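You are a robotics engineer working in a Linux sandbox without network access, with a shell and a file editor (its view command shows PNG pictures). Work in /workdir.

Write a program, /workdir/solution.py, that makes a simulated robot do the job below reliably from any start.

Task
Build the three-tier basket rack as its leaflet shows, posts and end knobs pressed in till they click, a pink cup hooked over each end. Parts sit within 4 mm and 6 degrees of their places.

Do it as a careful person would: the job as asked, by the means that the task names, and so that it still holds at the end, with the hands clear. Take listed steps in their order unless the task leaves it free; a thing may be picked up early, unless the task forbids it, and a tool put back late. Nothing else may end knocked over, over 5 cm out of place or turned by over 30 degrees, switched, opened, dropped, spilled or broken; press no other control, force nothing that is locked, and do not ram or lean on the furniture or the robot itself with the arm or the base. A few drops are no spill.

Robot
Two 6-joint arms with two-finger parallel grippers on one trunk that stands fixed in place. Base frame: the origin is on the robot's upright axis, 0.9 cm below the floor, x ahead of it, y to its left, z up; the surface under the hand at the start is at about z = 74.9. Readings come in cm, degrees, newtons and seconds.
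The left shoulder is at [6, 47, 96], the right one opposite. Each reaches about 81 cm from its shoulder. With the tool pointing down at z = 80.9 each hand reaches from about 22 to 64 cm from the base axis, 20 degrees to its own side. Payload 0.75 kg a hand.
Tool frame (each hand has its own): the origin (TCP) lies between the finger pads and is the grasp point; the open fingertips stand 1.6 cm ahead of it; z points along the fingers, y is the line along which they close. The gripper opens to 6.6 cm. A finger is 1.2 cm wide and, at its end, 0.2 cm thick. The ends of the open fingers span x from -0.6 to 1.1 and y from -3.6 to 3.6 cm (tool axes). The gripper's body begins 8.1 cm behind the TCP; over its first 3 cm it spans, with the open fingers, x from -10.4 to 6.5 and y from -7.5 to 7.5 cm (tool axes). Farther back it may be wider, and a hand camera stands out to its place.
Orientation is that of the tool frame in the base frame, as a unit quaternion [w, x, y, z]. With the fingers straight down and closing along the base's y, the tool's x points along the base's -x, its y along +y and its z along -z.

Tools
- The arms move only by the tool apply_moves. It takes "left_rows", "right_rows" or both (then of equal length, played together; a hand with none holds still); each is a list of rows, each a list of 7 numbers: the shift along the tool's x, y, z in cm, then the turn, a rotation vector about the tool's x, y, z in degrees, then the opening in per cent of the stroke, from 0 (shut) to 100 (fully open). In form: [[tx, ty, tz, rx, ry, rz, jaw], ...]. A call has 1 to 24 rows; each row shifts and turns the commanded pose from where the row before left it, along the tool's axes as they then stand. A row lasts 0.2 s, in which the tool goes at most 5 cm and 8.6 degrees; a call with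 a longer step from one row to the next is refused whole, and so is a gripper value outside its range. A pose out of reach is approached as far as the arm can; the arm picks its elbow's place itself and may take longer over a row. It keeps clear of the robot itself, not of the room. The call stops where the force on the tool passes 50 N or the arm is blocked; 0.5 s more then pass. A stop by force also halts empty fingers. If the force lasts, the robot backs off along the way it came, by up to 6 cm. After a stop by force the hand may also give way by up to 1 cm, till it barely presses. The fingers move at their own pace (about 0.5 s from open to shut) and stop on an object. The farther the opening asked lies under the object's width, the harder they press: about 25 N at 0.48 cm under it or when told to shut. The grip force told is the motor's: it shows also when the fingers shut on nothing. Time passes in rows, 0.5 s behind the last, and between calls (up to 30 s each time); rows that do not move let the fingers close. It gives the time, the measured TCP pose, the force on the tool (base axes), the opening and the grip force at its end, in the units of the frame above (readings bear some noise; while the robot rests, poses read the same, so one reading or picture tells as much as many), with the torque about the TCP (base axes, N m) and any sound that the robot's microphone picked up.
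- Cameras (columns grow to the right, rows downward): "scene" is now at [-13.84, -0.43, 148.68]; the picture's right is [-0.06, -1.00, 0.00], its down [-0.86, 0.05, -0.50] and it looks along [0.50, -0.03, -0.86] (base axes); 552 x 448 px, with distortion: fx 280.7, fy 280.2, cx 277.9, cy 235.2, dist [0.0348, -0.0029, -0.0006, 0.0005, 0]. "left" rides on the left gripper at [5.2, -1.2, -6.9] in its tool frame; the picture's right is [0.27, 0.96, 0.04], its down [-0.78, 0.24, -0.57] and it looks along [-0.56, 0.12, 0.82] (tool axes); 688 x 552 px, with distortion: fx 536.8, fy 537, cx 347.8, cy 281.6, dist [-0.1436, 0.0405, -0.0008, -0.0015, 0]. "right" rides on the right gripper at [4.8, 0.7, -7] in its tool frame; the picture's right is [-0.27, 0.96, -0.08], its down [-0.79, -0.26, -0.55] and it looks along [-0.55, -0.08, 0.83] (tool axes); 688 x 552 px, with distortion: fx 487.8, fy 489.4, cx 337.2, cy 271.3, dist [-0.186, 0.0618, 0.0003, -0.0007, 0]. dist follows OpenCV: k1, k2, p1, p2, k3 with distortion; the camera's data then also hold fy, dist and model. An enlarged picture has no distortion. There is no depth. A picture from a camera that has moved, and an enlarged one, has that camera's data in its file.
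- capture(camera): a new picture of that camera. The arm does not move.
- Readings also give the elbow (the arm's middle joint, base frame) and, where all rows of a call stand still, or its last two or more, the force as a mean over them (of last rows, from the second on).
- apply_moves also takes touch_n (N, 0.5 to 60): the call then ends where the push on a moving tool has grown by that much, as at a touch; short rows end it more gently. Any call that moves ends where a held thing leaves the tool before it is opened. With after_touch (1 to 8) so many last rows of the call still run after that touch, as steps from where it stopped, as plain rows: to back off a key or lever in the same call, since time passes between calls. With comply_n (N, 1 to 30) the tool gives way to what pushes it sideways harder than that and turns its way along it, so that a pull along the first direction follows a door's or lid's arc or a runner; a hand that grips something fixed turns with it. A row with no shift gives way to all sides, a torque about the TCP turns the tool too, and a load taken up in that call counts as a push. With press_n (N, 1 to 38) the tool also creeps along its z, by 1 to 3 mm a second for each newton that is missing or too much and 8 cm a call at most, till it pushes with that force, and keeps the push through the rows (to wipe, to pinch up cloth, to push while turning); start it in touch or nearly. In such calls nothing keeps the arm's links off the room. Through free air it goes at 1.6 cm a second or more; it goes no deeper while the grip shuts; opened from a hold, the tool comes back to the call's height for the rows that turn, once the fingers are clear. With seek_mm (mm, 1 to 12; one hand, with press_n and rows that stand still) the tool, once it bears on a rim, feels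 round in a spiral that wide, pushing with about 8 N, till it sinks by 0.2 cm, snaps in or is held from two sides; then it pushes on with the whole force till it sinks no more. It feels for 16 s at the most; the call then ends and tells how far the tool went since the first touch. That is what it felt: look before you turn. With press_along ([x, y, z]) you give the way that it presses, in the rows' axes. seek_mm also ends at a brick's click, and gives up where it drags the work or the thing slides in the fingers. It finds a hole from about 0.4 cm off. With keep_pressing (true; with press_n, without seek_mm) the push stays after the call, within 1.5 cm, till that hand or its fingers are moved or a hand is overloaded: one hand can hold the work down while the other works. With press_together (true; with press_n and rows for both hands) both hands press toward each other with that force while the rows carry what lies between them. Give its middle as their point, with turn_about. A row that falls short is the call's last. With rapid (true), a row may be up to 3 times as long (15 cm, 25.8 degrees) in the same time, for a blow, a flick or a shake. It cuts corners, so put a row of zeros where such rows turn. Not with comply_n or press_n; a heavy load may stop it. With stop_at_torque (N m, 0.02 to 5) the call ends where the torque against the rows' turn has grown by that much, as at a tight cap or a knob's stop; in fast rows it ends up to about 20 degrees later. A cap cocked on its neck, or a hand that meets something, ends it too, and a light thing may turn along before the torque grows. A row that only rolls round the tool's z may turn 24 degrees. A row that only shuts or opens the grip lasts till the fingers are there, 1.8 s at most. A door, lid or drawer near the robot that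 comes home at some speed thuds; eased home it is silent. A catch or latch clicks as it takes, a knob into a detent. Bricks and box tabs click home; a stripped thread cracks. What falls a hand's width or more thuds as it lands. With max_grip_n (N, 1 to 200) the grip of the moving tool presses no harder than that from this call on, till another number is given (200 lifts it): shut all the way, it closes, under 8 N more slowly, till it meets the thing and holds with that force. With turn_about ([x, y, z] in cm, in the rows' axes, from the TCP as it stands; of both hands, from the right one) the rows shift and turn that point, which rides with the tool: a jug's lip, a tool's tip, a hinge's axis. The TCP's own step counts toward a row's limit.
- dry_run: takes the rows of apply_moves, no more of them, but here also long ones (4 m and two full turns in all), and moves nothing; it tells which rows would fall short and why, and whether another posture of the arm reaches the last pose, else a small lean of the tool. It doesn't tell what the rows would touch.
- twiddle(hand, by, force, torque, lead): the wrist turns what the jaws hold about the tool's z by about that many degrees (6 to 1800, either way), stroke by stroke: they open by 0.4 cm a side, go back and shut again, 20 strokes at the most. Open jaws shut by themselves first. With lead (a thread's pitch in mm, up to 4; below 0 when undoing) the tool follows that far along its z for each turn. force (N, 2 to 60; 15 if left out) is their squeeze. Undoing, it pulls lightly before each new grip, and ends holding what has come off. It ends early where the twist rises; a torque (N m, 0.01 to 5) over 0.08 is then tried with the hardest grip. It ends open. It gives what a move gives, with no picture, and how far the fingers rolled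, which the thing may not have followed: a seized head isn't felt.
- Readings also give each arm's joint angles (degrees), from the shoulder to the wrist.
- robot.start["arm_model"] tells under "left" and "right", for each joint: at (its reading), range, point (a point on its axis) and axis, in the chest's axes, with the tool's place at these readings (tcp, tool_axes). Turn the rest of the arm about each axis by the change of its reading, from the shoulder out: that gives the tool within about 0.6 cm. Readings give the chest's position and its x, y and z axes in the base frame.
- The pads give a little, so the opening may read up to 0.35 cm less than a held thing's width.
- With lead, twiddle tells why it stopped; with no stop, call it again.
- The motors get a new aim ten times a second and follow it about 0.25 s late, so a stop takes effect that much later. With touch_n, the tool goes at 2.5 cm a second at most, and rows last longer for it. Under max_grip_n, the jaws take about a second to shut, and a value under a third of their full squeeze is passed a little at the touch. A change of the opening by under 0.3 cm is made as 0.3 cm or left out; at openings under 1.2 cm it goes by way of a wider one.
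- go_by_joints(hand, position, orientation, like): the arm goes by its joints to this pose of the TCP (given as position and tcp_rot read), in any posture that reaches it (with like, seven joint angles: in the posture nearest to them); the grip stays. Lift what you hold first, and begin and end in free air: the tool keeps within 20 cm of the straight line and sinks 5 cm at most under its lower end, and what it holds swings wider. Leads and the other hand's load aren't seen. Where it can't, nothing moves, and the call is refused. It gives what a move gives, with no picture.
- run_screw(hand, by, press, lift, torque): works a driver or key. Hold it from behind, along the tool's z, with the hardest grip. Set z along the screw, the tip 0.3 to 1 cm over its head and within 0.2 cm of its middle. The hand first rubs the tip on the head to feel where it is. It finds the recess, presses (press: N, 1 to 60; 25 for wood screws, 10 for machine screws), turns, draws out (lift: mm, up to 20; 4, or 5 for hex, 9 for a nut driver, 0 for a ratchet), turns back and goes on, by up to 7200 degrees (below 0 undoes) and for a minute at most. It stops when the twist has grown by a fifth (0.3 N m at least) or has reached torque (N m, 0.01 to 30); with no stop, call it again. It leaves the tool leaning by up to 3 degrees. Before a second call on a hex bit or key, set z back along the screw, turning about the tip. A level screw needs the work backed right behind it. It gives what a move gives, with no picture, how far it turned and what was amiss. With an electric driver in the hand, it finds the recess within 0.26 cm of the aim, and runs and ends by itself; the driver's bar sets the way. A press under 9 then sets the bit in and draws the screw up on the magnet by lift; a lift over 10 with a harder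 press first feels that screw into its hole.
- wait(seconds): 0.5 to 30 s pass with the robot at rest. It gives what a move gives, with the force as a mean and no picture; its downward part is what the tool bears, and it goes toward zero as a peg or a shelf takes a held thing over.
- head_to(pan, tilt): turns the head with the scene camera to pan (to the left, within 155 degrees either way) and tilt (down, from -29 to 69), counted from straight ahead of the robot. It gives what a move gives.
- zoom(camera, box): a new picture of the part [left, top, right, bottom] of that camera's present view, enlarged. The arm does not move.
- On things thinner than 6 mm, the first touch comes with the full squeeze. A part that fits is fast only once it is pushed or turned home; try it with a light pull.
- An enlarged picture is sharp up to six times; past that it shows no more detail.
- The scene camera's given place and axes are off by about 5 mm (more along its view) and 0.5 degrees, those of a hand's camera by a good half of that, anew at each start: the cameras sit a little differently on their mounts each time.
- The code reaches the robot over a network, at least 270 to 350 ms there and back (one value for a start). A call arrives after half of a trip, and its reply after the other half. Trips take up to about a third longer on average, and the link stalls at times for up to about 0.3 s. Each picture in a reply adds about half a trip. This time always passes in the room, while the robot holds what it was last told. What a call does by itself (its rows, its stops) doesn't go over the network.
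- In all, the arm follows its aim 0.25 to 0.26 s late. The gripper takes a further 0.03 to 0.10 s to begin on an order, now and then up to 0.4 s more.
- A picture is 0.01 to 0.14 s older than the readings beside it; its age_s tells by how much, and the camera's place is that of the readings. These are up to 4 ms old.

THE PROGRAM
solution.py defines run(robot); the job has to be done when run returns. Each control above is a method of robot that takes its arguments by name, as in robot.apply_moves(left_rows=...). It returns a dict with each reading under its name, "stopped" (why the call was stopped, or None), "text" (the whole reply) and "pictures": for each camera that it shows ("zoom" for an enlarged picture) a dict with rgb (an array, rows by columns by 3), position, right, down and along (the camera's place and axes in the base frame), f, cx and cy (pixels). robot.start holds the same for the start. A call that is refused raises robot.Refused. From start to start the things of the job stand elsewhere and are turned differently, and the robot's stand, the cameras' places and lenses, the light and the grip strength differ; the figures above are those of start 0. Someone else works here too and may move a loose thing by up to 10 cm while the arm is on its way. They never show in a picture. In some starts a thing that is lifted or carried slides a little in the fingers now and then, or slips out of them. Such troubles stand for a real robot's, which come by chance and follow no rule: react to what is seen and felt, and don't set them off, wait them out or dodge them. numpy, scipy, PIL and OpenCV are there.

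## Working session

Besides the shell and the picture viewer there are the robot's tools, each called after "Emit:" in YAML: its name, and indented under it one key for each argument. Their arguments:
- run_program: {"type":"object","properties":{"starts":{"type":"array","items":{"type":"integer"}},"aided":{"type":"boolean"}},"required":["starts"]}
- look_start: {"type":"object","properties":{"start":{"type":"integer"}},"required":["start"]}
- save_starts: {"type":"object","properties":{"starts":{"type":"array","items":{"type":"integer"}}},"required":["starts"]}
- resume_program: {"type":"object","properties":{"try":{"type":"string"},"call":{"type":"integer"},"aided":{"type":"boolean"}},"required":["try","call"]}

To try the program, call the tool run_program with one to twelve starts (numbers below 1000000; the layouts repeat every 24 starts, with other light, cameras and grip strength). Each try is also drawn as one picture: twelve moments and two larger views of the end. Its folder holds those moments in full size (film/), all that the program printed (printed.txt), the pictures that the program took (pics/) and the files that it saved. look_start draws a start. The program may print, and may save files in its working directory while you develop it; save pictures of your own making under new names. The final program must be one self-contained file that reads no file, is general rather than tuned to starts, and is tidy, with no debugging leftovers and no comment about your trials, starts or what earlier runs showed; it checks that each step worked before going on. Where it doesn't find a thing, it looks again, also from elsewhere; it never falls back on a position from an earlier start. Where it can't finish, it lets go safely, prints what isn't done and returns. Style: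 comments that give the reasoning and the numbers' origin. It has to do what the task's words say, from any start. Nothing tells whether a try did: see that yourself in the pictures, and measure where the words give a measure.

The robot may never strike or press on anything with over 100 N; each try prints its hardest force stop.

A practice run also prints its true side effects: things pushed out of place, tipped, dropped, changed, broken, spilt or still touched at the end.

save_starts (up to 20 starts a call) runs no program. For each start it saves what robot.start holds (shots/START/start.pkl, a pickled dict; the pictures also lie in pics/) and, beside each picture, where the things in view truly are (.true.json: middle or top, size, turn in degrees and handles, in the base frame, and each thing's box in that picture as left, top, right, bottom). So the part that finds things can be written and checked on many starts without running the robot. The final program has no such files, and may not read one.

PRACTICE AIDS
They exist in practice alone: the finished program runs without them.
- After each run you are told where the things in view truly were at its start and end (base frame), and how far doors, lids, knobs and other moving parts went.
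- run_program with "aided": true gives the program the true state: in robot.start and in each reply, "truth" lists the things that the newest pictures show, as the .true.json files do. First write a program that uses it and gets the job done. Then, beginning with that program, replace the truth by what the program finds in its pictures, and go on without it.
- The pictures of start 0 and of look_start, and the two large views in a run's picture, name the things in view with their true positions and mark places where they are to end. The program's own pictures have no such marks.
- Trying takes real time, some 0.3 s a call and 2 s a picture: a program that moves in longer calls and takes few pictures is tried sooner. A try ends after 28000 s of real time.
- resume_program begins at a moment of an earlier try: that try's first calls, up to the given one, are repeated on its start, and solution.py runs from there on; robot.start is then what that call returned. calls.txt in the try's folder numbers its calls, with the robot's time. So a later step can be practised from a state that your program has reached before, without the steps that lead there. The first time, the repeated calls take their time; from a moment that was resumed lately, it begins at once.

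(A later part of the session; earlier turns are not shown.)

```bash
cd /workdir && ./mk && python3 exp/lint.py; wc -l src/*.py; ls
```

```text
long 2179             return [Seat(raised(resting(shape, turn(Z * yaw)
long 2208                 future += [Thing(shape_of(earlier, bench.sca
   177 src/10_geometry.py
   241 src/20_shapes.py
   372 src/30_vision.py
   259 src/40_arm.py
   215 src/45_finding.py
   454 src/50_bench.py
   340 src/60_handling.py
   258 src/70_building.py
  2316 total
bak
exp
mk
mont.py
pics
runs
shots
show.py
solution.py
src
start0
```

```bash
cd /workdir && cat src/10_geometry.py src/20_shapes.py
```

```text
import collections
import contextlib
import copy
import functools
import itertools

import cv2
import numpy as np
from scipy import ndimage
from scipy.optimize import linear_sum_assignment
from scipy.spatial import ConvexHull
from scipy.spatial.transform import Rotation

# ----------------------------------------------------------------------------
# Geometry. Lengths are in cm, angles in degrees, poses are 4 x 4 matrices.
# ----------------------------------------------------------------------------

X, Y, Z = np.eye(3)
norm = np.linalg.norm


def unit(v):
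    v = np.asarray(v, float)
    return v / np.maximum(norm(v, axis=-1, keepdims=True), 1e-12)


def turn(vector):
    """The rotation matrix of a rotation vector."""
    return cv2.Rodrigues(np.radians(np.asarray(vector, float)))[0]


def turn_of(R):
    return Rotation.from_matrix(R[:3, :3]).as_rotvec(degrees=True)


def angle(a, b):
    return float(np.degrees(np.arctan2(norm(np.cross(a, b)), np.dot(a, b))))


def swing(a, b):
    """The shortest rotation that takes direction a to direction b."""
    return turn(unit(np.cross(a, b)) * angle(a, b))


def heading(v):
    return float(np.degrees(np.arctan2(v[1], v[0])))


def toward(degrees):
    return np.array([np.cos(np.radians(degrees)), np.sin(np.radians(degrees)), 0.0])


def wrap(degrees, period=360.0):
    return (degrees + period / 2) % period - period / 2


def pose(p=(0, 0, 0), R=None):
    T = np.eye(4)
    T[:3, 3] = p
    if R is not None:
        T[:3, :3] = R
    return T


def raised(T, height):
    return pose(height * Z) @ T


def spun(degrees):
    return pose(R=turn(Z * degrees))


def inv(T):
    return pose(-T[:3, :3].T @ T[:3, 3], T[:3, :3].T)


def put(T, points):
    return np.asarray(points, float) @ T[:3, :3].T + T[:3, 3]


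def nudge(v):
    """The pose of a shift v[:3] and a rotation vector v[3:]."""
    return pose(v[:3], turn(v[3:6]))


def gap(A, B):
    """The six numbers v with B = A @ nudge(v)."""
    D = inv(A) @ B
    return np.r_[D[:3, 3], turn_of(D)]


def between(A, B, pace):
    """Poses on the straight way from A up to B, at most pace cm and 7 degrees apart."""
    step = gap(A, B)
    count = int(max(norm(step[:3]) / pace, norm(step[3:]) / 7)) + 1
    return [A @ nudge(step * (i + 1) / count) for i in range(count)]


def squared(M):
    """The rotation nearest to a matrix whose entries were rounded."""
    u, _, v = np.linalg.svd(M)
    return u @ v


def ring(radius, z, count=24, centre=(0, 0)):
    a = np.arange(count) * 2 * np.pi / count
    return np.c_[centre[0] + radius * np.cos(a), centre[1] + radius * np.sin(a), np.full(count, float(z))]


def corners(xs, ys, zs):
    return np.array(list(itertools.product(xs, ys, zs)), float)


def skin(points, spacing):
    """Points all over the hull of the given ones, about spacing apart."""
    out = [points]
    for a, b, c in points[ConvexHull(points).simplices]:
        n = int(1.5 * max(norm(b - a), norm(c - a), norm(c - b)) / spacing) + 1
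        u, v = np.array([(i, j) for i in range(n + 1) for j in range(n + 1 - i)]).T[..., None] / n
        out.append(a + u * (b - a) + v * (c - a))
    out = np.vstack(out)
    return out[np.unique(np.round(out / spacing), axis=0, return_index=True)[1]]


class Convex:
    """A convex piece of a thing, for outlines, lines of sight and clearances."""

    def __init__(self, points, planes=None):
        self.points = np.asarray(points, float)
        if planes is None:
            planes = np.unique(ConvexHull(self.points).equations.round(5), axis=0)
        self.planes = planes
        self.centre = (self.points.max(0) + self.points.min(0)) / 2
        self.radius = norm(self.points - self.centre, axis=1).max()

    def at(self, T):
        normals = self.planes[:, :3] @ T[:3, :3].T
        return Convex(put(T, self.points), np.c_[normals, self.planes[:, 3] - normals @ T[:3, 3]])

    def distance(self, points):
        """Below 0 inside; outside it never exceeds the true distance."""
        return (points @ self.planes[:, :3].T + self.planes[:, 3]).max(axis=-1)

    def hides(self, eye, points, margin):
        """Which lines of sight cross the piece when it is grown by margin."""
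        a = self.planes[:, :3] @ eye + self.planes[:, 3] - margin
        b = (points - eye) @ self.planes[:, :3].T
        t = -a / np.where(abs(b) < 1e-9, 1e-9, b)
        enter = np.where(b <= -1e-9, t, 0.0).max(axis=1)
        leave = np.where(b > -1e-9, t, 1.0).min(axis=1)
        return np.maximum(enter, 0.0) < np.minimum(leave, 1.0)


class Patch:
    """A low obstacle of any outline, given as a mask on a grid of points."""

    def __init__(self, grid, mask):
        self.origin, self.step = grid[0, 0], grid[1, 0, 0] - grid[0, 0, 0]
        self.map = (ndimage.distance_transform_edt(~mask) - ndimage.distance_transform_edt(mask)) * self.step
        self.centre, self.radius = self.origin, np.inf

    def distance(self, points):
        cells = ((points - self.origin)[:, :2] / self.step).T
        beside = ndimage.map_coordinates(self.map, cells, order=1, mode="nearest")
        return np.maximum(beside, points[:, 2] - self.origin[2])


def hidden(pieces, eye, points, margin):
    out = np.zeros(len(points), bool)
    rays = unit(points - eye)
    for piece in pieces:
        near = ~out & (norm(np.cross(rays, piece.centre - eye), axis=1) < piece.radius + 2 * abs(margin))
        if near.any():
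            out[near] = piece.hides(eye, points[near], margin)
    return out


# ----------------------------------------------------------------------------
# Shapes. The measures are those of the kit at its nominal size, taken from
# close-up pictures; the kit at hand is a few per cent larger or smaller.
# ----------------------------------------------------------------------------


def tint_of(colour):
    """Weights of red, green and blue that rise with a colour's strength and, less, with its light."""
    return (unit(np.array(colour, float) - np.mean(colour)) + 0.1).astype(np.float32)


def strokes(path, spacing):
    """Evenly spaced points along a polyline, with its direction there."""
    path = np.asarray(path, float)
    legs = np.diff(path, axis=0)
    ends = np.r_[0, np.cumsum(norm(legs, axis=1))]
    count = max(1, int(round(ends[-1] / spacing)))
    at = (np.arange(count) + 0.5) * ends[-1] / count
    leg = np.searchsorted(ends, at) - 1
    along = unit(legs[leg])
    return path[leg] + along * (at - ends[leg])[:, None], along


class Shape:
    """Convex pieces, and the edges that a camera sees of them.

    Edges are the outlines of the pieces in self.outlined and the borders of
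    the faces that look up, which the room's light makes the brightest.
    """

    tint = None
    spacing = 0.2
    turns = (0, 180)  # the turns about its z that leave it as it is

    def __init__(self, kind, scale, pieces, outlined):
        self.kind, self.scale = kind, scale
        self.pieces = [Convex(np.asarray(points) * scale) for points in pieces]
        self.outlined = [Convex(np.asarray(points) * scale) for points in outlined]
        self.borders = []
        self.points = np.vstack([piece.points for piece in self.pieces])
        self.middle = (self.points.max(0) + self.points.min(0)) / 2
        self.radius = norm(self.points - self.middle, axis=1).max()

    def cloud(self):
        return np.vstack([skin(piece.points, max(0.5, self.radius / 12)) for piece in self.pieces])

    def border(self, path, spacing, closed=False):
        """Adds the border of a face that looks up; the face lies to the path's left."""
        path = np.asarray(path, float) * self.scale
        points, along = strokes(np.vstack([path, path[:1]]) if closed else path, spacing)
        self.borders.append((points, along, np.cross(along, Z)))

    def edges(self, eye):
        out = [tuple(a[(eye - border[0])[:, 2] > 0.5] for a in border) for border in self.borders]
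        for piece in self.outlined:
            local = (piece.points - eye) @ swing(Z, unit(piece.centre - eye) + [1e-6, 0, 0])
            flat = (1000 * local[:, :2] / np.maximum(local[:, 2:], 0.2)).astype(np.float32)
            order = cv2.convexHull(flat, returnPoints=False).ravel()
            points, along = strokes(piece.points[np.r_[order, order[0]]], self.spacing)
            outward = unit(np.cross(along, points - eye))
            outward[((points - piece.centre) * outward).sum(1) < 0] *= -1
            # Where pieces overlap in the picture there is little contrast.
            others = [other for other in self.outlined if other is not piece]
            keep = ~hidden(others, eye, eye + 3 * (points - eye), 0.02)
            out.append((points[keep], along[keep], outward[keep]))
        return tuple(np.vstack(column) for column in zip(*out))


def pinch(point, across, tilt, ahead=0.0):
    """The tool's pose that closes along across on a point that lies so far ahead of the TCP.

    Untilted, it points down. The middle of the pads lies 3 mm to the TCP's +x.
    """
    R = turn(across * tilt) @ np.c_[np.cross(across, -Z), across, -Z]
    return pose(np.asarray(point) - R @ [0.3, 0, ahead], R)


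def wall_grips(spots, scale, depth):
    """Grips, each with a cost, on a thin wall at spots (cost, point on its top edge, its normal)."""
    return [(cost + (tilt / 60) ** 2, pinch(np.multiply(point, scale) - depth * Z, side * normal, tilt, 0.5))
            for cost, point, normal in spots for side in (1, -1) for tilt in range(-48, 49, 8)]


def lathe(profile):
    return np.vstack([ring(radius, z) for radius, z in profile])


class Basket(Shape):
    """Origin in the middle of the top, x along the long walls."""

    COLOURS = {"purple": (110, 105, 180), "green": (60, 140, 105), "blue": (65, 125, 175)}
    SOCKETS = [(10, 7), (-10, 7), (-10, -7), (10, -7)]
    SLOTS = (-3.33, 3.33)
    DEPTH = 3.65

    def __init__(self, kind, scale):
        height = 4.8 if kind == "purple" else 4.0
        pieces = [corners((-10, 10), (-7, 7), (-4.0, -3.75))]
        pieces += [corners((-9, 9), (y - 0.15, y + 0.15), (-4, 0)) for y in (-7, 7)]
        pieces += [corners((x - 0.15, x + 0.15), (-6, 6), (-4, 0)) for x in (-10, 10)]
        pieces += [np.vstack([ring(1.25, z, 12, at) for z in (0, -height)]) for at in self.SOCKETS]
        super().__init__(kind, scale, pieces, [])
        self.tint = tint_of(self.COLOURS[kind])
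        self.height, self.girth = height * scale, 0.3 * scale
        self.sockets = np.c_[self.SOCKETS, np.zeros(4)] * scale
        for at in self.SOCKETS:
            self.border(ring(1.25, 0, 48, at), 0.25, closed=True)
            self.border(ring(0.75, -0.05, 48, at)[::-1], 0.3, closed=True)
        for side in (-1, 1):
            for face in (-1, 1):
                ends = side * face * np.array([1, -1])
                self.border([(8.6 * e, side * (7 + 0.15 * face), 0) for e in ends], 0.45)
                self.border([(side * (10 + 0.15 * face), -5.6 * e, 0) for e in ends], 0.45)

    def grips(self):
        """The nearer to the middle the less it droops; the ribs on the long walls are left free."""
        return wall_grips([((x / 8) ** 2, (x, 7, 0), Y) for x in (-6, 0, 6)]
                          + [(0.2 + (y / 8) ** 2, (10, y, 0), X) for y in (-4, -2, 0, 2, 4)], self.scale, 1.4)


class Divider(Shape):
    """Origin in the middle, x along its length, z up."""

    tint = tint_of((165, 150, 45))
    spacing = 0.25

    def __init__(self, scale):
        plate = corners((-6.8, 6.8), (-0.15, 0.15), (-1.9, 1.9))
        super().__init__("divider", scale, [plate], [plate])
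        self.girth = 0.3 * scale

    def edges(self, eye):
        """Before another divider only its brighter top face stands out, so that face's near border counts too."""
        side = np.sign(eye[1])
        self.borders = []
        if abs(eye[1]) > self.girth:
            self.border([(6.8 * side, 0.15 * side, 1.9), (-6.8 * side, 0.15 * side, 1.9)], 0.4)
        return super().edges(eye)

    def grips(self):
        return wall_grips([((x / 6) ** 2, (x, 0, 1.9), Y) for x in (0, 2, 4)], self.scale, 0.8)

    def buried(self, points):
        return (points[:, 2] < -0.7) & (abs(points[:, 0]) < 4.5)


class Pegged(Shape):
    """A post or a knob. Origin where it bears on the socket, the peg below it."""

    PEG = [(0.55, -1.4), (0.7, -1.2), (0.7, 0.1)]
    LENGTHS = {"long post": 7.0, "short post": 4.8}
    turns = range(0, 360, 15)

    def __init__(self, kind, scale):
        if kind == "knob":
            length = 2.0
            profiles = [[(1.25, 0), (1.25, 1.05), (1.16, 1.5), (0.8, 1.83), (0.1, 2.0)]]
        else:
            length = self.LENGTHS[kind]
            profiles = [[(1.2, 0), (1.2, 0.3), (1.0, 0.5)], [(1.01, 0.1), (1.01, length)],
                        [(0.7, length - 0.1), (0.7, length + 1.0), (0.43, length + 1.4)]]
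        pieces = [lathe(profile) for profile in [self.PEG] + profiles]
        super().__init__(kind, scale, pieces, pieces)
        self.spacing = 0.12 if kind == "knob" else 0.18
        self.length = length * scale
        self.girth = (2.5 if kind == "knob" else 2.0) * scale

    def buried(self, points):
        return points[:, 2] < -0.01

    def grips(self):
        """From above on a standing one; one that lies leaves room only for the fingers' very ends."""
        if self.kind == "knob":
            spots = [(0.0, 0.95, 0.9), (0.1, 0.85, 1.15)]
        else:
            spots = [(0.0, self.length - 1.4, 0.5), (0.2, self.length - 1.6, 1.1), (0.3, self.length - 2.8, 1.1)]
        return [(cost + min((tilt / 70) ** 2, abs(tilt) / 100), pinch([0, 0, z], Y, tilt, ahead))
                for cost, z, ahead in spots for tilt in range(-104, 105, 8)]


def rounded(a, b, radius, z):
    """A rectangle with round corners, from its +x side round against the clock."""
    return np.array([np.array([sx * (a - radius), sy * (b - radius), z]) + radius * toward(90 * k + step)
                     for k, (sx, sy) in enumerate([(1, 1), (-1, 1), (-1, -1), (1, -1)])
                     for step in (0, 30, 60, 90)])


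class Cup(Shape):
    """Origin in the middle of the rim, the hook toward +x."""

    tint = tint_of((165, 90, 120))
    spacing = 0.3
    turns = (0,)

    def __init__(self, scale):
        pieces = [corners((x - 0.1, x + 0.1), (-4.0, 4.0), (-5.1, 0)) for x in (-2.3, 2.3)]
        pieces += [corners((-2.2, 2.2), (y - 0.1, y + 0.1), (-5.1, 0)) for y in (-4.1, 4.1)]
        pieces += [corners((-2.1, 2.1), (-3.9, 3.9), (-5.2, -5.0)), corners((2.2, 3.2), (-2.5, 2.5), (0.07, 0.27)),
                   corners((3.0, 3.2), (-2.5, 2.5), (-1.4, 0.27))]
        body = np.vstack([rounded(2.4, 4.2, 0.58, z) for z in (0, -4.9)] + [rounded(2.15, 3.95, 0.4, -5.2)])
        super().__init__("cup", scale, pieces, [body])
        self.girth = 0.19 * scale
        for inset, way in ((0.0, 1), (0.19, -1)):
            a = 2.4 - inset
            self.border(np.vstack([(a, 2.5, 0), rounded(a, 4.2 - inset, 0.58 - inset, 0), (a, -2.5, 0)])[::way], 0.3)
        self.border([(3.18, -2.5, 0.27), (3.18, 2.5, 0.27), (2.2, 2.5, 0.27), (2.2, -2.5, 0.27)], 0.2, closed=True)

    def grips(self):
        return wall_grips([(0.0, (-2.3, 0, 0), X)] + [(0.1, (-2.3, y, 0), X) for y in (-2, 2)]
                          + [(0.15, (x, y, 0), Y) for x in (-0.6, 0) for y in (-4.1, 4.1)], self.scale, 1.0)


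class Fingers(Shape):
    """The two black fingers at an opening, in the tool's axes."""

    tint = np.float32([-0.45, -0.45, -0.45])
    spacing = 0.14

    def __init__(self, width):
        blade = np.vstack([corners((0.02, 1.0), (-0.09, 0.07), [1.6]), corners((-2.09, 2.21), (0.49, 2.67), [-4.4])])
        root = np.vstack([corners((-1.8, 2.0), (0.4, 2.3), [-3.4]), corners((-2.6, 3.1), (0.5, 3.0), (-4.9, -6.2)),
                          corners((-2.0, 2.0), (0.5, 2.7), [-8.1])])
        pieces = [(points + Y * width / 2) * [1, side, 1] for points in (blade, root) for side in (-1, 1)]
        super().__init__("fingers", 1.0, pieces, pieces[:2])

    def edges(self, eye):
        edges = super().edges(eye)
        return tuple(column[edges[0][:, 2] > -2.8] for column in edges)


class Verge(Shape):
    """A straight edge along y, where the bright table (on its -x side) ends."""

    tint = np.float32([0.45, 0.45, 0.45])

    def __init__(self, length):
        super().__init__("verge", 1.0, [corners((-1, 1), (-length / 2, length / 2), (-0.1, 0))], [])
        self.border([(0, -length / 2, 0), (0, length / 2, 0)], length / 150)
```

Emit:
run_program:
  starts: [2,4,6,7,9,11,18,20]

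```text
start 2: the program ran to its end; ended at 2220 s after 1086 calls; force stops 3, the hardest at 76 N; side effects: none; picture: runs/015_start2/film.png
truly, at the start (base frame, cm): purple rack basket middle [60.9, -4.5, 76.8], turned -93.0 degrees; green rack basket middle [69.9, 20.3, 76.4], turned 88.0 degrees; blue rack basket middle [67.9, -30.6, 76.4], turned 85.0 degrees; yellow divider middle [56.2, -24.6, 76.9], turned -95.0 degrees; yellow divider middle [52.4, -24.2, 76.9], turned -95.0 degrees; yellow divider middle [48.6, -23.9, 76.9], turned -95.0 degrees; yellow divider middle [44.8, -23.5, 76.9], turned -95.0 degrees; pink hanging cup middle [41.9, -38.4, 77.1], turned -75.0 degrees; pink hanging cup middle [53.5, -37.8, 77.2], turned -174.0 degrees; long white post middle [49.0, 12.8, 79.7], turned 14.0 degrees; short grey post middle [49.9, 18.2, 78.5], turned 64.0 degrees; white end knob middle [47.4, -12.5, 76.3], turned -54.0 degrees; long white post middle [54.4, 12.0, 79.7], turned 48.0 degrees; short grey post middle [55.3, 17.4, 78.5], turned -6.0 degrees; white end knob middle [47.7, -7.2, 76.3], turned 24.0 degrees; long white post middle [50.7, 23.7, 79.7], turned 138.0 degrees
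truly, at the end (base frame, cm): purple rack basket middle [28.5, -0.1, 75.9], turned -103.0 degrees; green rack basket middle [28.5, -0.2, 87.9], turned 77.0 degrees; blue rack basket middle [29.5, 54.1, 77.6], turned -98.0 degrees; yellow divider middle [29.3, 3.3, 88.3], turned 167.0 degrees; yellow divider middle [27.7, -3.5, 88.3], turned 167.0 degrees; yellow divider middle [29.2, 3.3, 76.6], turned 167.0 degrees; yellow divider middle [27.7, -3.5, 76.6], turned 167.0 degrees; pink hanging cup middle [41.9, -38.4, 77.1], turned -76.0 degrees; pink hanging cup middle [53.5, -37.8, 77.2], turned -174.0 degrees; long white post middle [33.4, -12.1, 82.1], turned 21.0 degrees; short grey post middle [23.6, 11.8, 92.6], turned 28.0 degrees; long white post middle [18.9, -8.8, 82.1], turned -48.0 degrees; short grey post middle [18.9, -8.8, 92.6], turned -72.0 degrees; long white post middle [23.6, 11.8, 82.1], turned 77.0 degrees; short grey post middle [33.4, -12.1, 92.6], turned -37.0 degrees; white end knob middle [23.7, 65.7, 75.1], turned 130.0 degrees
n up, since no grip brings the knob to its place. Not done: [('knob', 'blue'), ('cup', 'blue')].
1086 real 2015 cpu 347

start 4: the program ran to its end; ended at 160 s after 76 calls; force stops 0; side effects: none; picture: runs/015_start4/film.png
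truly, at the start (base frame, cm): purple rack basket middle [59.7, -6.9, 77.3], turned -91.0 degrees; green rack basket middle [68.1, -43.2, 76.9], turned 96.0 degrees; blue rack basket middle [68.4, 18.7, 76.9], turned -89.0 degrees; yellow divider middle [55.1, -27.1, 77.4], turned -93.0 degrees; yellow divider middle [52.9, -26.8, 77.4], turned -92.0 degrees; yellow divider middle [49.1, -26.7, 77.4], turned -92.0 degrees; yellow divider middle [46.8, -25.6, 77.4], turned -93.0 degrees; pink hanging cup middle [45.1, -39.6, 77.7], turned 178.0 degrees; pink hanging cup middle [53.1, -40.6, 77.7], turned -3.0 degrees; long white post middle [49.2, 16.5, 80.1], turned 156.0 degrees; short grey post middle [48.7, 21.9, 79.0], turned -111.0 degrees; white end knob middle [47.4, 6.0, 76.0], turned 87.0 degrees; long white post middle [55.1, 11.6, 80.1], turned -171.0 degrees; short grey post middle [53.7, 27.8, 79.0], turned -98.0 degrees; white end knob middle [46.6, -9.2, 76.8], turned 170.0 degrees; long white post middle [49.7, 11.1, 80.1], turned 162.0 degrees
truly, at the end (base frame, cm): purple rack basket middle [59.7, -6.9, 77.3], turned -91.0 degrees; green rack basket middle [68.1, -43.2, 76.9], turned 96.0 degrees; blue rack basket middle [68.4, 18.7, 76.9], turned -89.0 degrees; yellow divider middle [55.1, -27.1, 77.4], turned -93.0 degrees; yellow divider middle [52.9, -26.8, 77.4], turned -92.0 degrees; yellow divider middle [49.1, -26.7, 77.4], turned -92.0 degrees; yellow divider middle [46.8, -25.6, 77.4], turned -93.0 degrees; pink hanging cup middle [45.1, -39.6, 77.7], turned 178.0 degrees; pink hanging cup middle [53.1, -40.6, 77.7], turned -3.0 degrees; long white post middle [49.2, 16.5, 80.1], turned 156.0 degrees; short grey post middle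 [48.7, 21.9, 79.0], turned -111.0 degrees; white end knob middle [47.4, 6.0, 76.0], turned 87.0 degrees; long white post middle [55.1, 11.6, 80.1], turned -171.0 degrees; short grey post middle [53.7, 27.8, 79.0], turned -98.0 degrees; white end knob middle [46.6, -9.2, 76.8], turned 170.0 degrees; long white post middle [49.7, 11.1, 80.1], turned 162.0 degrees
ivider', 'green'), ('short post', 'green'), ('blue', 'green'), ('knob', 'blue'), ('cup', 'blue')].
  76 real 103 cpu 13

start 6: the program ran to its end; ended at 1961 s after 1076 calls; force stops 0; side effects: none; picture: runs/015_start6/film.png
truly, at the start (base frame, cm): purple rack basket middle [53.6, 4.1, 77.3], turned -87.0 degrees; green rack basket middle [70.1, -21.2, 76.9], turned -115.0 degrees; blue rack basket middle [57.7, 31.4, 76.9], turned -82.0 degrees; yellow divider middle [41.6, -19.1, 77.4], turned -84.0 degrees; yellow divider middle [45.0, -18.8, 77.4], turned -85.0 degrees; yellow divider middle [49.9, -18.2, 77.4], turned 96.0 degrees; yellow divider middle [52.0, -18.1, 77.4], turned 96.0 degrees; pink hanging cup middle [45.1, -31.9, 77.7], turned -175.0 degrees; pink hanging cup middle [53.9, -31.9, 77.7], turned 173.0 degrees; long white post middle [42.5, 19.4, 79.9], turned 136.0 degrees; short grey post middle [46.8, 25.0, 78.9], turned 107.0 degrees; white end knob middle [31.8, 19.9, 75.2], turned 63.0 degrees; long white post middle [41.1, 29.3, 79.9], turned 78.0 degrees; short grey post middle [41.8, 24.3, 78.9], turned -154.0 degrees; white end knob middle [41.3, -1.7, 76.8], turned 109.0 degrees; long white post middle [40.4, 34.3, 79.9], turned 172.0 degrees
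truly, at the end (base frame, cm): purple rack basket middle [26.8, 1.0, 76.3], turned -84.0 degrees; green rack basket middle [26.8, 1.0, 87.4], turned -84.0 degrees; blue rack basket middle [26.8, 0.9, 95.9], turned -84.0 degrees; yellow divider middle [26.4, 4.2, 77.0], turned 6.0 degrees; yellow divider middle [26.5, 4.1, 87.7], turned -174.0 degrees; yellow divider middle [27.1, -2.1, 77.0], turned -174.0 degrees; yellow divider middle [27.1, -2.2, 87.7], turned 6.0 degrees; pink hanging cup middle [27.8, -10.9, 95.4], turned 96.0 degrees; pink hanging cup middle [25.5, 12.7, 95.4], turned -84.0 degrees; white end knob middle [19.0, 9.9, 98.2], turned 68.0 degrees; short grey post middle [19.0, 9.9, 91.7], turned -159.0 degrees; white end knob middle [34.5, -8.0, 98.2], turned -173.0 degrees; long white post middle [19.0, 10.0, 82.1], turned 24.0 degrees; white end knob middle [32.5, 11.3, 98.2], turned 49.0 degrees; long white post middle [21.0, -9.3, 82.1], turned -166.0 degrees; short grey post middle [21.0, -9.3, 91.7], turned 177.0 degrees
 seated [-0.09 -0.11 -0.03  0.02 -2.32  0.04] [(0.97, 179), (0.91, 243)]
1075 The rack is built.
1076 real 1853 cpu 362

start 7: the program ran to its end; ended at 159 s after 77 calls; force stops 0; side effects: none; picture: runs/015_start7/film.png
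truly, at the start (base frame, cm): purple rack basket middle [52.2, -2.7, 77.5], turned -81.0 degrees; green rack basket middle [67.9, -33.1, 77.1], turned 109.0 degrees; blue rack basket middle [60.4, 22.6, 77.1], turned -89.0 degrees; yellow divider middle [40.5, -25.9, 77.6], turned 94.0 degrees; yellow divider middle [43.9, -25.7, 77.6], turned 94.0 degrees; yellow divider middle [48.3, -24.0, 77.6], turned 93.0 degrees; yellow divider middle [50.7, -25.2, 77.6], turned 94.0 degrees; pink hanging cup middle [40.6, -37.9, 77.8], turned -108.0 degrees; pink hanging cup middle [50.1, -39.0, 77.8], turned 42.0 degrees; long white post middle [40.7, 24.1, 80.0], turned -100.0 degrees; short grey post middle [41.9, 14.4, 79.0], turned 93.0 degrees; white end knob middle [32.8, 9.9, 75.4], turned 136.0 degrees; long white post middle [41.3, 19.3, 80.0], turned -83.0 degrees; short grey post middle [46.2, 19.9, 79.0], turned 10.0 degrees; white end knob middle [40.5, -8.0, 77.0], turned -6.0 degrees; long white post middle [46.8, 15.0, 80.0], turned -62.0 degrees
truly, at the end (base frame, cm): purple rack basket middle [52.2, -2.7, 77.5], turned -81.0 degrees; green rack basket middle [67.9, -33.1, 77.1], turned 109.0 degrees; blue rack basket middle [60.4, 22.6, 77.1], turned -89.0 degrees; yellow divider middle [40.5, -25.9, 77.6], turned 94.0 degrees; yellow divider middle [43.9, -25.7, 77.6], turned 94.0 degrees; yellow divider middle [48.3, -24.0, 77.6], turned 93.0 degrees; yellow divider middle [50.7, -25.2, 77.6], turned 94.0 degrees; pink hanging cup middle [40.6, -37.9, 77.8], turned -108.0 degrees; pink hanging cup middle [50.1, -39.0, 77.8], turned 42.0 degrees; long white post middle [40.7, 24.1, 80.0], turned -100.0 degrees; short grey post middle [41.9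, 14.4, 79.0], turned 93.0 degrees; white end knob middle [32.8, 9.9, 75.4], turned 136.0 degrees; long white post middle [41.3, 19.3, 80.0], turned -83.0 degrees; short grey post middle [46.2, 19.9, 79.0], turned 10.0 degrees; white end knob middle [40.5, -8.0, 77.0], turned -6.0 degrees; long white post middle [46.8, 15.0, 80.0], turned -62.0 degrees
ivider', 'green'), ('short post', 'green'), ('blue', 'green'), ('knob', 'blue'), ('cup', 'blue')].
  77 real 104 cpu 12

start 9: the program ran to its end; ended at 157 s after 77 calls; force stops 0; side effects: none; picture: runs/015_start9/film.png
truly, at the start (base frame, cm): purple rack basket middle [53.7, -2.8, 76.9], turned -91.0 degrees; green rack basket middle [64.9, -40.5, 76.5], turned -85.0 degrees; blue rack basket middle [63.0, 22.3, 76.5], turned 86.0 degrees; yellow divider middle [46.9, -17.7, 77.0], turned -21.0 degrees; yellow divider middle [44.5, -19.6, 77.0], turned -19.0 degrees; yellow divider middle [44.2, -24.9, 77.0], turned -21.0 degrees; yellow divider middle [42.9, -28.4, 77.0], turned 159.0 degrees; pink hanging cup middle [39.5, -37.8, 77.3], turned -174.0 degrees; pink hanging cup middle [47.8, -37.4, 77.3], turned 8.0 degrees; long white post middle [40.8, 16.4, 79.7], turned 94.0 degrees; short grey post middle [46.2, 15.1, 78.6], turned -93.0 degrees; white end knob middle [40.6, -10.5, 76.4], turned 8.0 degrees; long white post middle [42.1, 21.7, 79.7], turned -144.0 degrees; short grey post middle [47.5, 20.5, 78.6], turned -103.0 degrees; white end knob middle [40.7, -5.2, 76.4], turned 139.0 degrees; long white post middle [48.7, 25.8, 79.7], turned -73.0 degrees
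truly, at the end (base frame, cm): purple rack basket middle [53.7, -2.8, 76.9], turned -91.0 degrees; green rack basket middle [64.9, -40.5, 76.5], turned -85.0 degrees; blue rack basket middle [63.0, 22.3, 76.5], turned 86.0 degrees; yellow divider middle [46.9, -17.7, 77.0], turned -21.0 degrees; yellow divider middle [44.5, -19.6, 77.0], turned -19.0 degrees; yellow divider middle [44.2, -24.9, 77.0], turned -21.0 degrees; yellow divider middle [42.9, -28.4, 77.0], turned 159.0 degrees; pink hanging cup middle [39.5, -37.8, 77.3], turned -174.0 degrees; pink hanging cup middle [47.8, -37.4, 77.3], turned 8.0 degrees; long white post middle [40.8, 16.4, 79.7], turned 94.0 degrees; short grey post middle [46.2, 15.1, 78.6], turned -93.0 degrees; white end knob middle [40.6, -10.5, 76.4], turned 8.0 degrees; long white post middle [42.1, 21.7, 79.7], turned -144.0 degrees; short grey post middle [47.5, 20.5, 78.6], turned -103.0 degrees; white end knob middle [40.7, -5.2, 76.4], turned 139.0 degrees; long white post middle [48.7, 25.8, 79.7], turned -73.0 degrees
ivider', 'green'), ('short post', 'green'), ('blue', 'green'), ('knob', 'blue'), ('cup', 'blue')].
  77 real 108 cpu 12

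start 11: the program ran to its end; ended at 901 s after 436 calls; force stops 0; side effects: none; picture: runs/015_start11/film.png
truly, at the start (base frame, cm): purple rack basket middle [52.5, -5.7, 77.9], turned -91.0 degrees; green rack basket middle [58.8, 17.6, 77.5], turned 82.0 degrees; blue rack basket middle [66.9, -33.7, 77.5], turned 170.0 degrees; yellow divider middle [39.2, -27.4, 78.0], turned -88.0 degrees; yellow divider middle [44.0, -25.8, 78.0], turned 88.0 degrees; yellow divider middle [46.1, -27.2, 78.0], turned 92.0 degrees; yellow divider middle [49.5, -27.1, 78.0], turned 92.0 degrees; pink hanging cup middle [40.8, -39.3, 78.2], turned 176.0 degrees; pink hanging cup middle [49.2, -41.9, 78.2], turned 20.0 degrees; long white post middle [45.4, 9.5, 80.5], turned -36.0 degrees; short grey post middle [40.5, 10.5, 79.4], turned 137.0 degrees; white end knob middle [32.3, -0.8, 75.8], turned -56.0 degrees; long white post middle [41.5, 15.3, 80.5], turned -90.0 degrees; short grey post middle [46.3, 14.4, 79.4], turned 83.0 degrees; white end knob middle [39.7, -11.5, 77.4], turned 83.0 degrees; long white post middle [42.4, 20.2, 80.5], turned 131.0 degrees
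truly, at the end (base frame, cm): purple rack basket middle [26.7, 1.9, 77.0], turned -88.0 degrees; green rack basket middle [58.8, 17.6, 77.5], turned 82.0 degrees; blue rack basket middle [66.9, -33.7, 77.5], turned 170.0 degrees; yellow divider middle [39.1, -27.4, 78.0], turned -89.0 degrees; yellow divider middle [26.8, -1.3, 77.6], turned 2.0 degrees; yellow divider middle [26.5, 5.0, 77.6], turned -178.0 degrees; yellow divider middle [49.3, -27.2, 78.0], turned 91.0 degrees; pink hanging cup middle [40.8, -39.3, 78.2], turned 176.0 degrees; pink hanging cup middle [49.2, -41.9, 78.2], turned 20.0 degrees; long white post middle [33.0, 11.6, 82.6], turned -78.0 degrees; short grey post middle [40.5, 10.6, 79.4], turned 137.0 degrees; white end knob middle [30.1, 27.1, 76.3], turned 74.0 degrees; long white post middle [41.4, 15.5, 80.5], turned -89.0 degrees; short grey post middle [46.2, 14.5, 79.4], turned 83.0 degrees; white end knob middle [39.7, -11.6, 77.4], turned 83.0 degrees; long white post middle [19.7, 11.1, 82.6], turned -168.0 degrees
vider', 'green'), ('short post', 'green'), ('blue', 'green'), ('knob', 'blue'), ('cup', 'blue')].
 436 real 807 cpu 197

start 18: the program ran to its end; ended at 1893 s after 978 calls; force stops 0; side effects: none; picture: runs/015_start18/film.png
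truly, at the start (base frame, cm): purple rack basket middle [54.4, 2.1, 77.3], turned -74.0 degrees; green rack basket middle [60.9, 29.4, 76.9], turned 96.0 degrees; blue rack basket middle [66.1, -25.9, 76.9], turned 92.0 degrees; yellow divider middle [53.9, -19.0, 77.4], turned -69.0 degrees; yellow divider middle [51.9, -20.8, 77.4], turned -68.0 degrees; yellow divider middle [47.1, -21.6, 77.4], turned -69.0 degrees; yellow divider middle [43.7, -22.9, 77.4], turned 111.0 degrees; pink hanging cup middle [45.7, -35.3, 77.6], turned -8.0 degrees; pink hanging cup middle [53.7, -34.9, 77.6], turned -174.0 degrees; long white post middle [46.6, 18.1, 80.0], turned 166.0 degrees; short grey post middle [44.5, 33.7, 78.9], turned -17.0 degrees; white end knob middle [29.2, 8.6, 75.1], turned -126.0 degrees; long white post middle [40.7, 22.6, 80.0], turned 29.0 degrees; short grey post middle [39.3, 33.0, 78.9], turned 122.0 degrees; white end knob middle [42.4, -3.8, 76.8], turned 40.0 degrees; long white post middle [40.0, 27.8, 80.0], turned 59.0 degrees
truly, at the end (base frame, cm): purple rack basket middle [27.4, 1.0, 76.3], turned -84.0 degrees; green rack basket middle [27.4, 1.1, 87.8], turned 96.0 degrees; blue rack basket middle [27.4, 1.1, 96.7], turned 96.0 degrees; yellow divider middle [27.7, -2.2, 88.1], turned -174.0 degrees; yellow divider middle [27.8, -2.3, 77.0], turned -174.0 degrees; yellow divider middle [27.0, 4.4, 88.1], turned 6.0 degrees; yellow divider middle [27.1, 4.4, 77.0], turned -174.0 degrees; pink hanging cup middle [26.1, 13.4, 96.1], turned -84.0 degrees; pink hanging cup middle [28.6, -11.2, 96.1], turned 96.0 degrees; short grey post middle [19.3, 10.4, 92.3], turned -56.0 degrees; white end knob middle [33.4, 11.9, 99.0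], turned 14.0 degrees; long white post middle [19.4, 10.4, 82.3], turned -122.0 degrees; white end knob middle [35.4, -8.2, 99.0], turned -56.0 degrees; white end knob middle [21.4, -9.7, 99.0], turned -29.0 degrees; long white post middle [21.4, -9.7, 82.3], turned -30.0 degrees; short grey post middle [21.4, -9.7, 92.3], turned 81.0 degrees
 seated [-0.1  -0.01 -0.08  0.18 -2.33  0.04] [(0.84, 259), (0.98, 255)]
 977 The rack is built.
 978 real 1720 cpu 297

start 20: the program ran to its end; ended at 143 s after 75 calls; force stops 0; side effects: none; picture: runs/015_start20/film.png
truly, at the start (base frame, cm): purple rack basket middle [53.3, -3.6, 77.7], turned -92.0 degrees; green rack basket middle [65.4, -36.4, 77.3], turned 114.0 degrees; blue rack basket middle [60.9, 20.8, 77.3], turned -96.0 degrees; yellow divider middle [40.4, -23.2, 77.8], turned 91.0 degrees; yellow divider middle [45.6, -22.9, 77.8], turned 90.0 degrees; yellow divider middle [47.3, -23.1, 77.8], turned 91.0 degrees; yellow divider middle [50.7, -23.0, 77.8], turned -89.0 degrees; pink hanging cup middle [41.6, -37.5, 78.0], turned -12.0 degrees; pink hanging cup middle [49.1, -37.0, 78.0], turned 173.0 degrees; long white post middle [48.0, 19.9, 80.3], turned 31.0 degrees; short grey post middle [47.1, 15.0, 79.2], turned 89.0 degrees; white end knob middle [29.6, 13.2, 75.6], turned 6.0 degrees; long white post middle [43.1, 20.8, 80.3], turned -151.0 degrees; short grey post middle [42.2, 15.9, 79.2], turned 97.0 degrees; white end knob middle [40.6, -6.6, 77.2], turned 0.0 degrees; long white post middle [49.8, 29.6, 80.3], turned -52.0 degrees
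truly, at the end (base frame, cm): purple rack basket middle [53.3, -3.6, 77.7], turned -92.0 degrees; green rack basket middle [65.4, -36.4, 77.3], turned 114.0 degrees; blue rack basket middle [60.9, 20.8, 77.3], turned -96.0 degrees; yellow divider middle [40.4, -23.2, 77.8], turned 91.0 degrees; yellow divider middle [45.6, -22.9, 77.8], turned 90.0 degrees; yellow divider middle [47.3, -23.1, 77.8], turned 91.0 degrees; yellow divider middle [50.7, -23.0, 77.8], turned -89.0 degrees; pink hanging cup middle [41.6, -37.5, 78.0], turned -12.0 degrees; pink hanging cup middle [49.1, -37.0, 78.0], turned 173.0 degrees; long white post middle [48.0, 19.9, 80.3], turned 31.0 degrees; short grey post middle [47.1, 15.0, 79.2], turned 89.0 degrees; white end knob middle [29.6, 13.2, 75.6], turned 6.0 degrees; long white post middle [43.1, 20.8, 80.3], turned -151.0 degrees; short grey post middle [42.2, 15.9, 79.2], turned 97.0 degrees; white end knob middle [40.6, -6.6, 77.2], turned 0.0 degrees; long white post middle [49.8, 29.6, 80.3], turned -52.0 degrees
divider', 'green'), ('short post', 'green'), ('blue', 'green'), ('knob', 'blue'), ('cup', 'blue')].
  75 real 94 cpu 10
```

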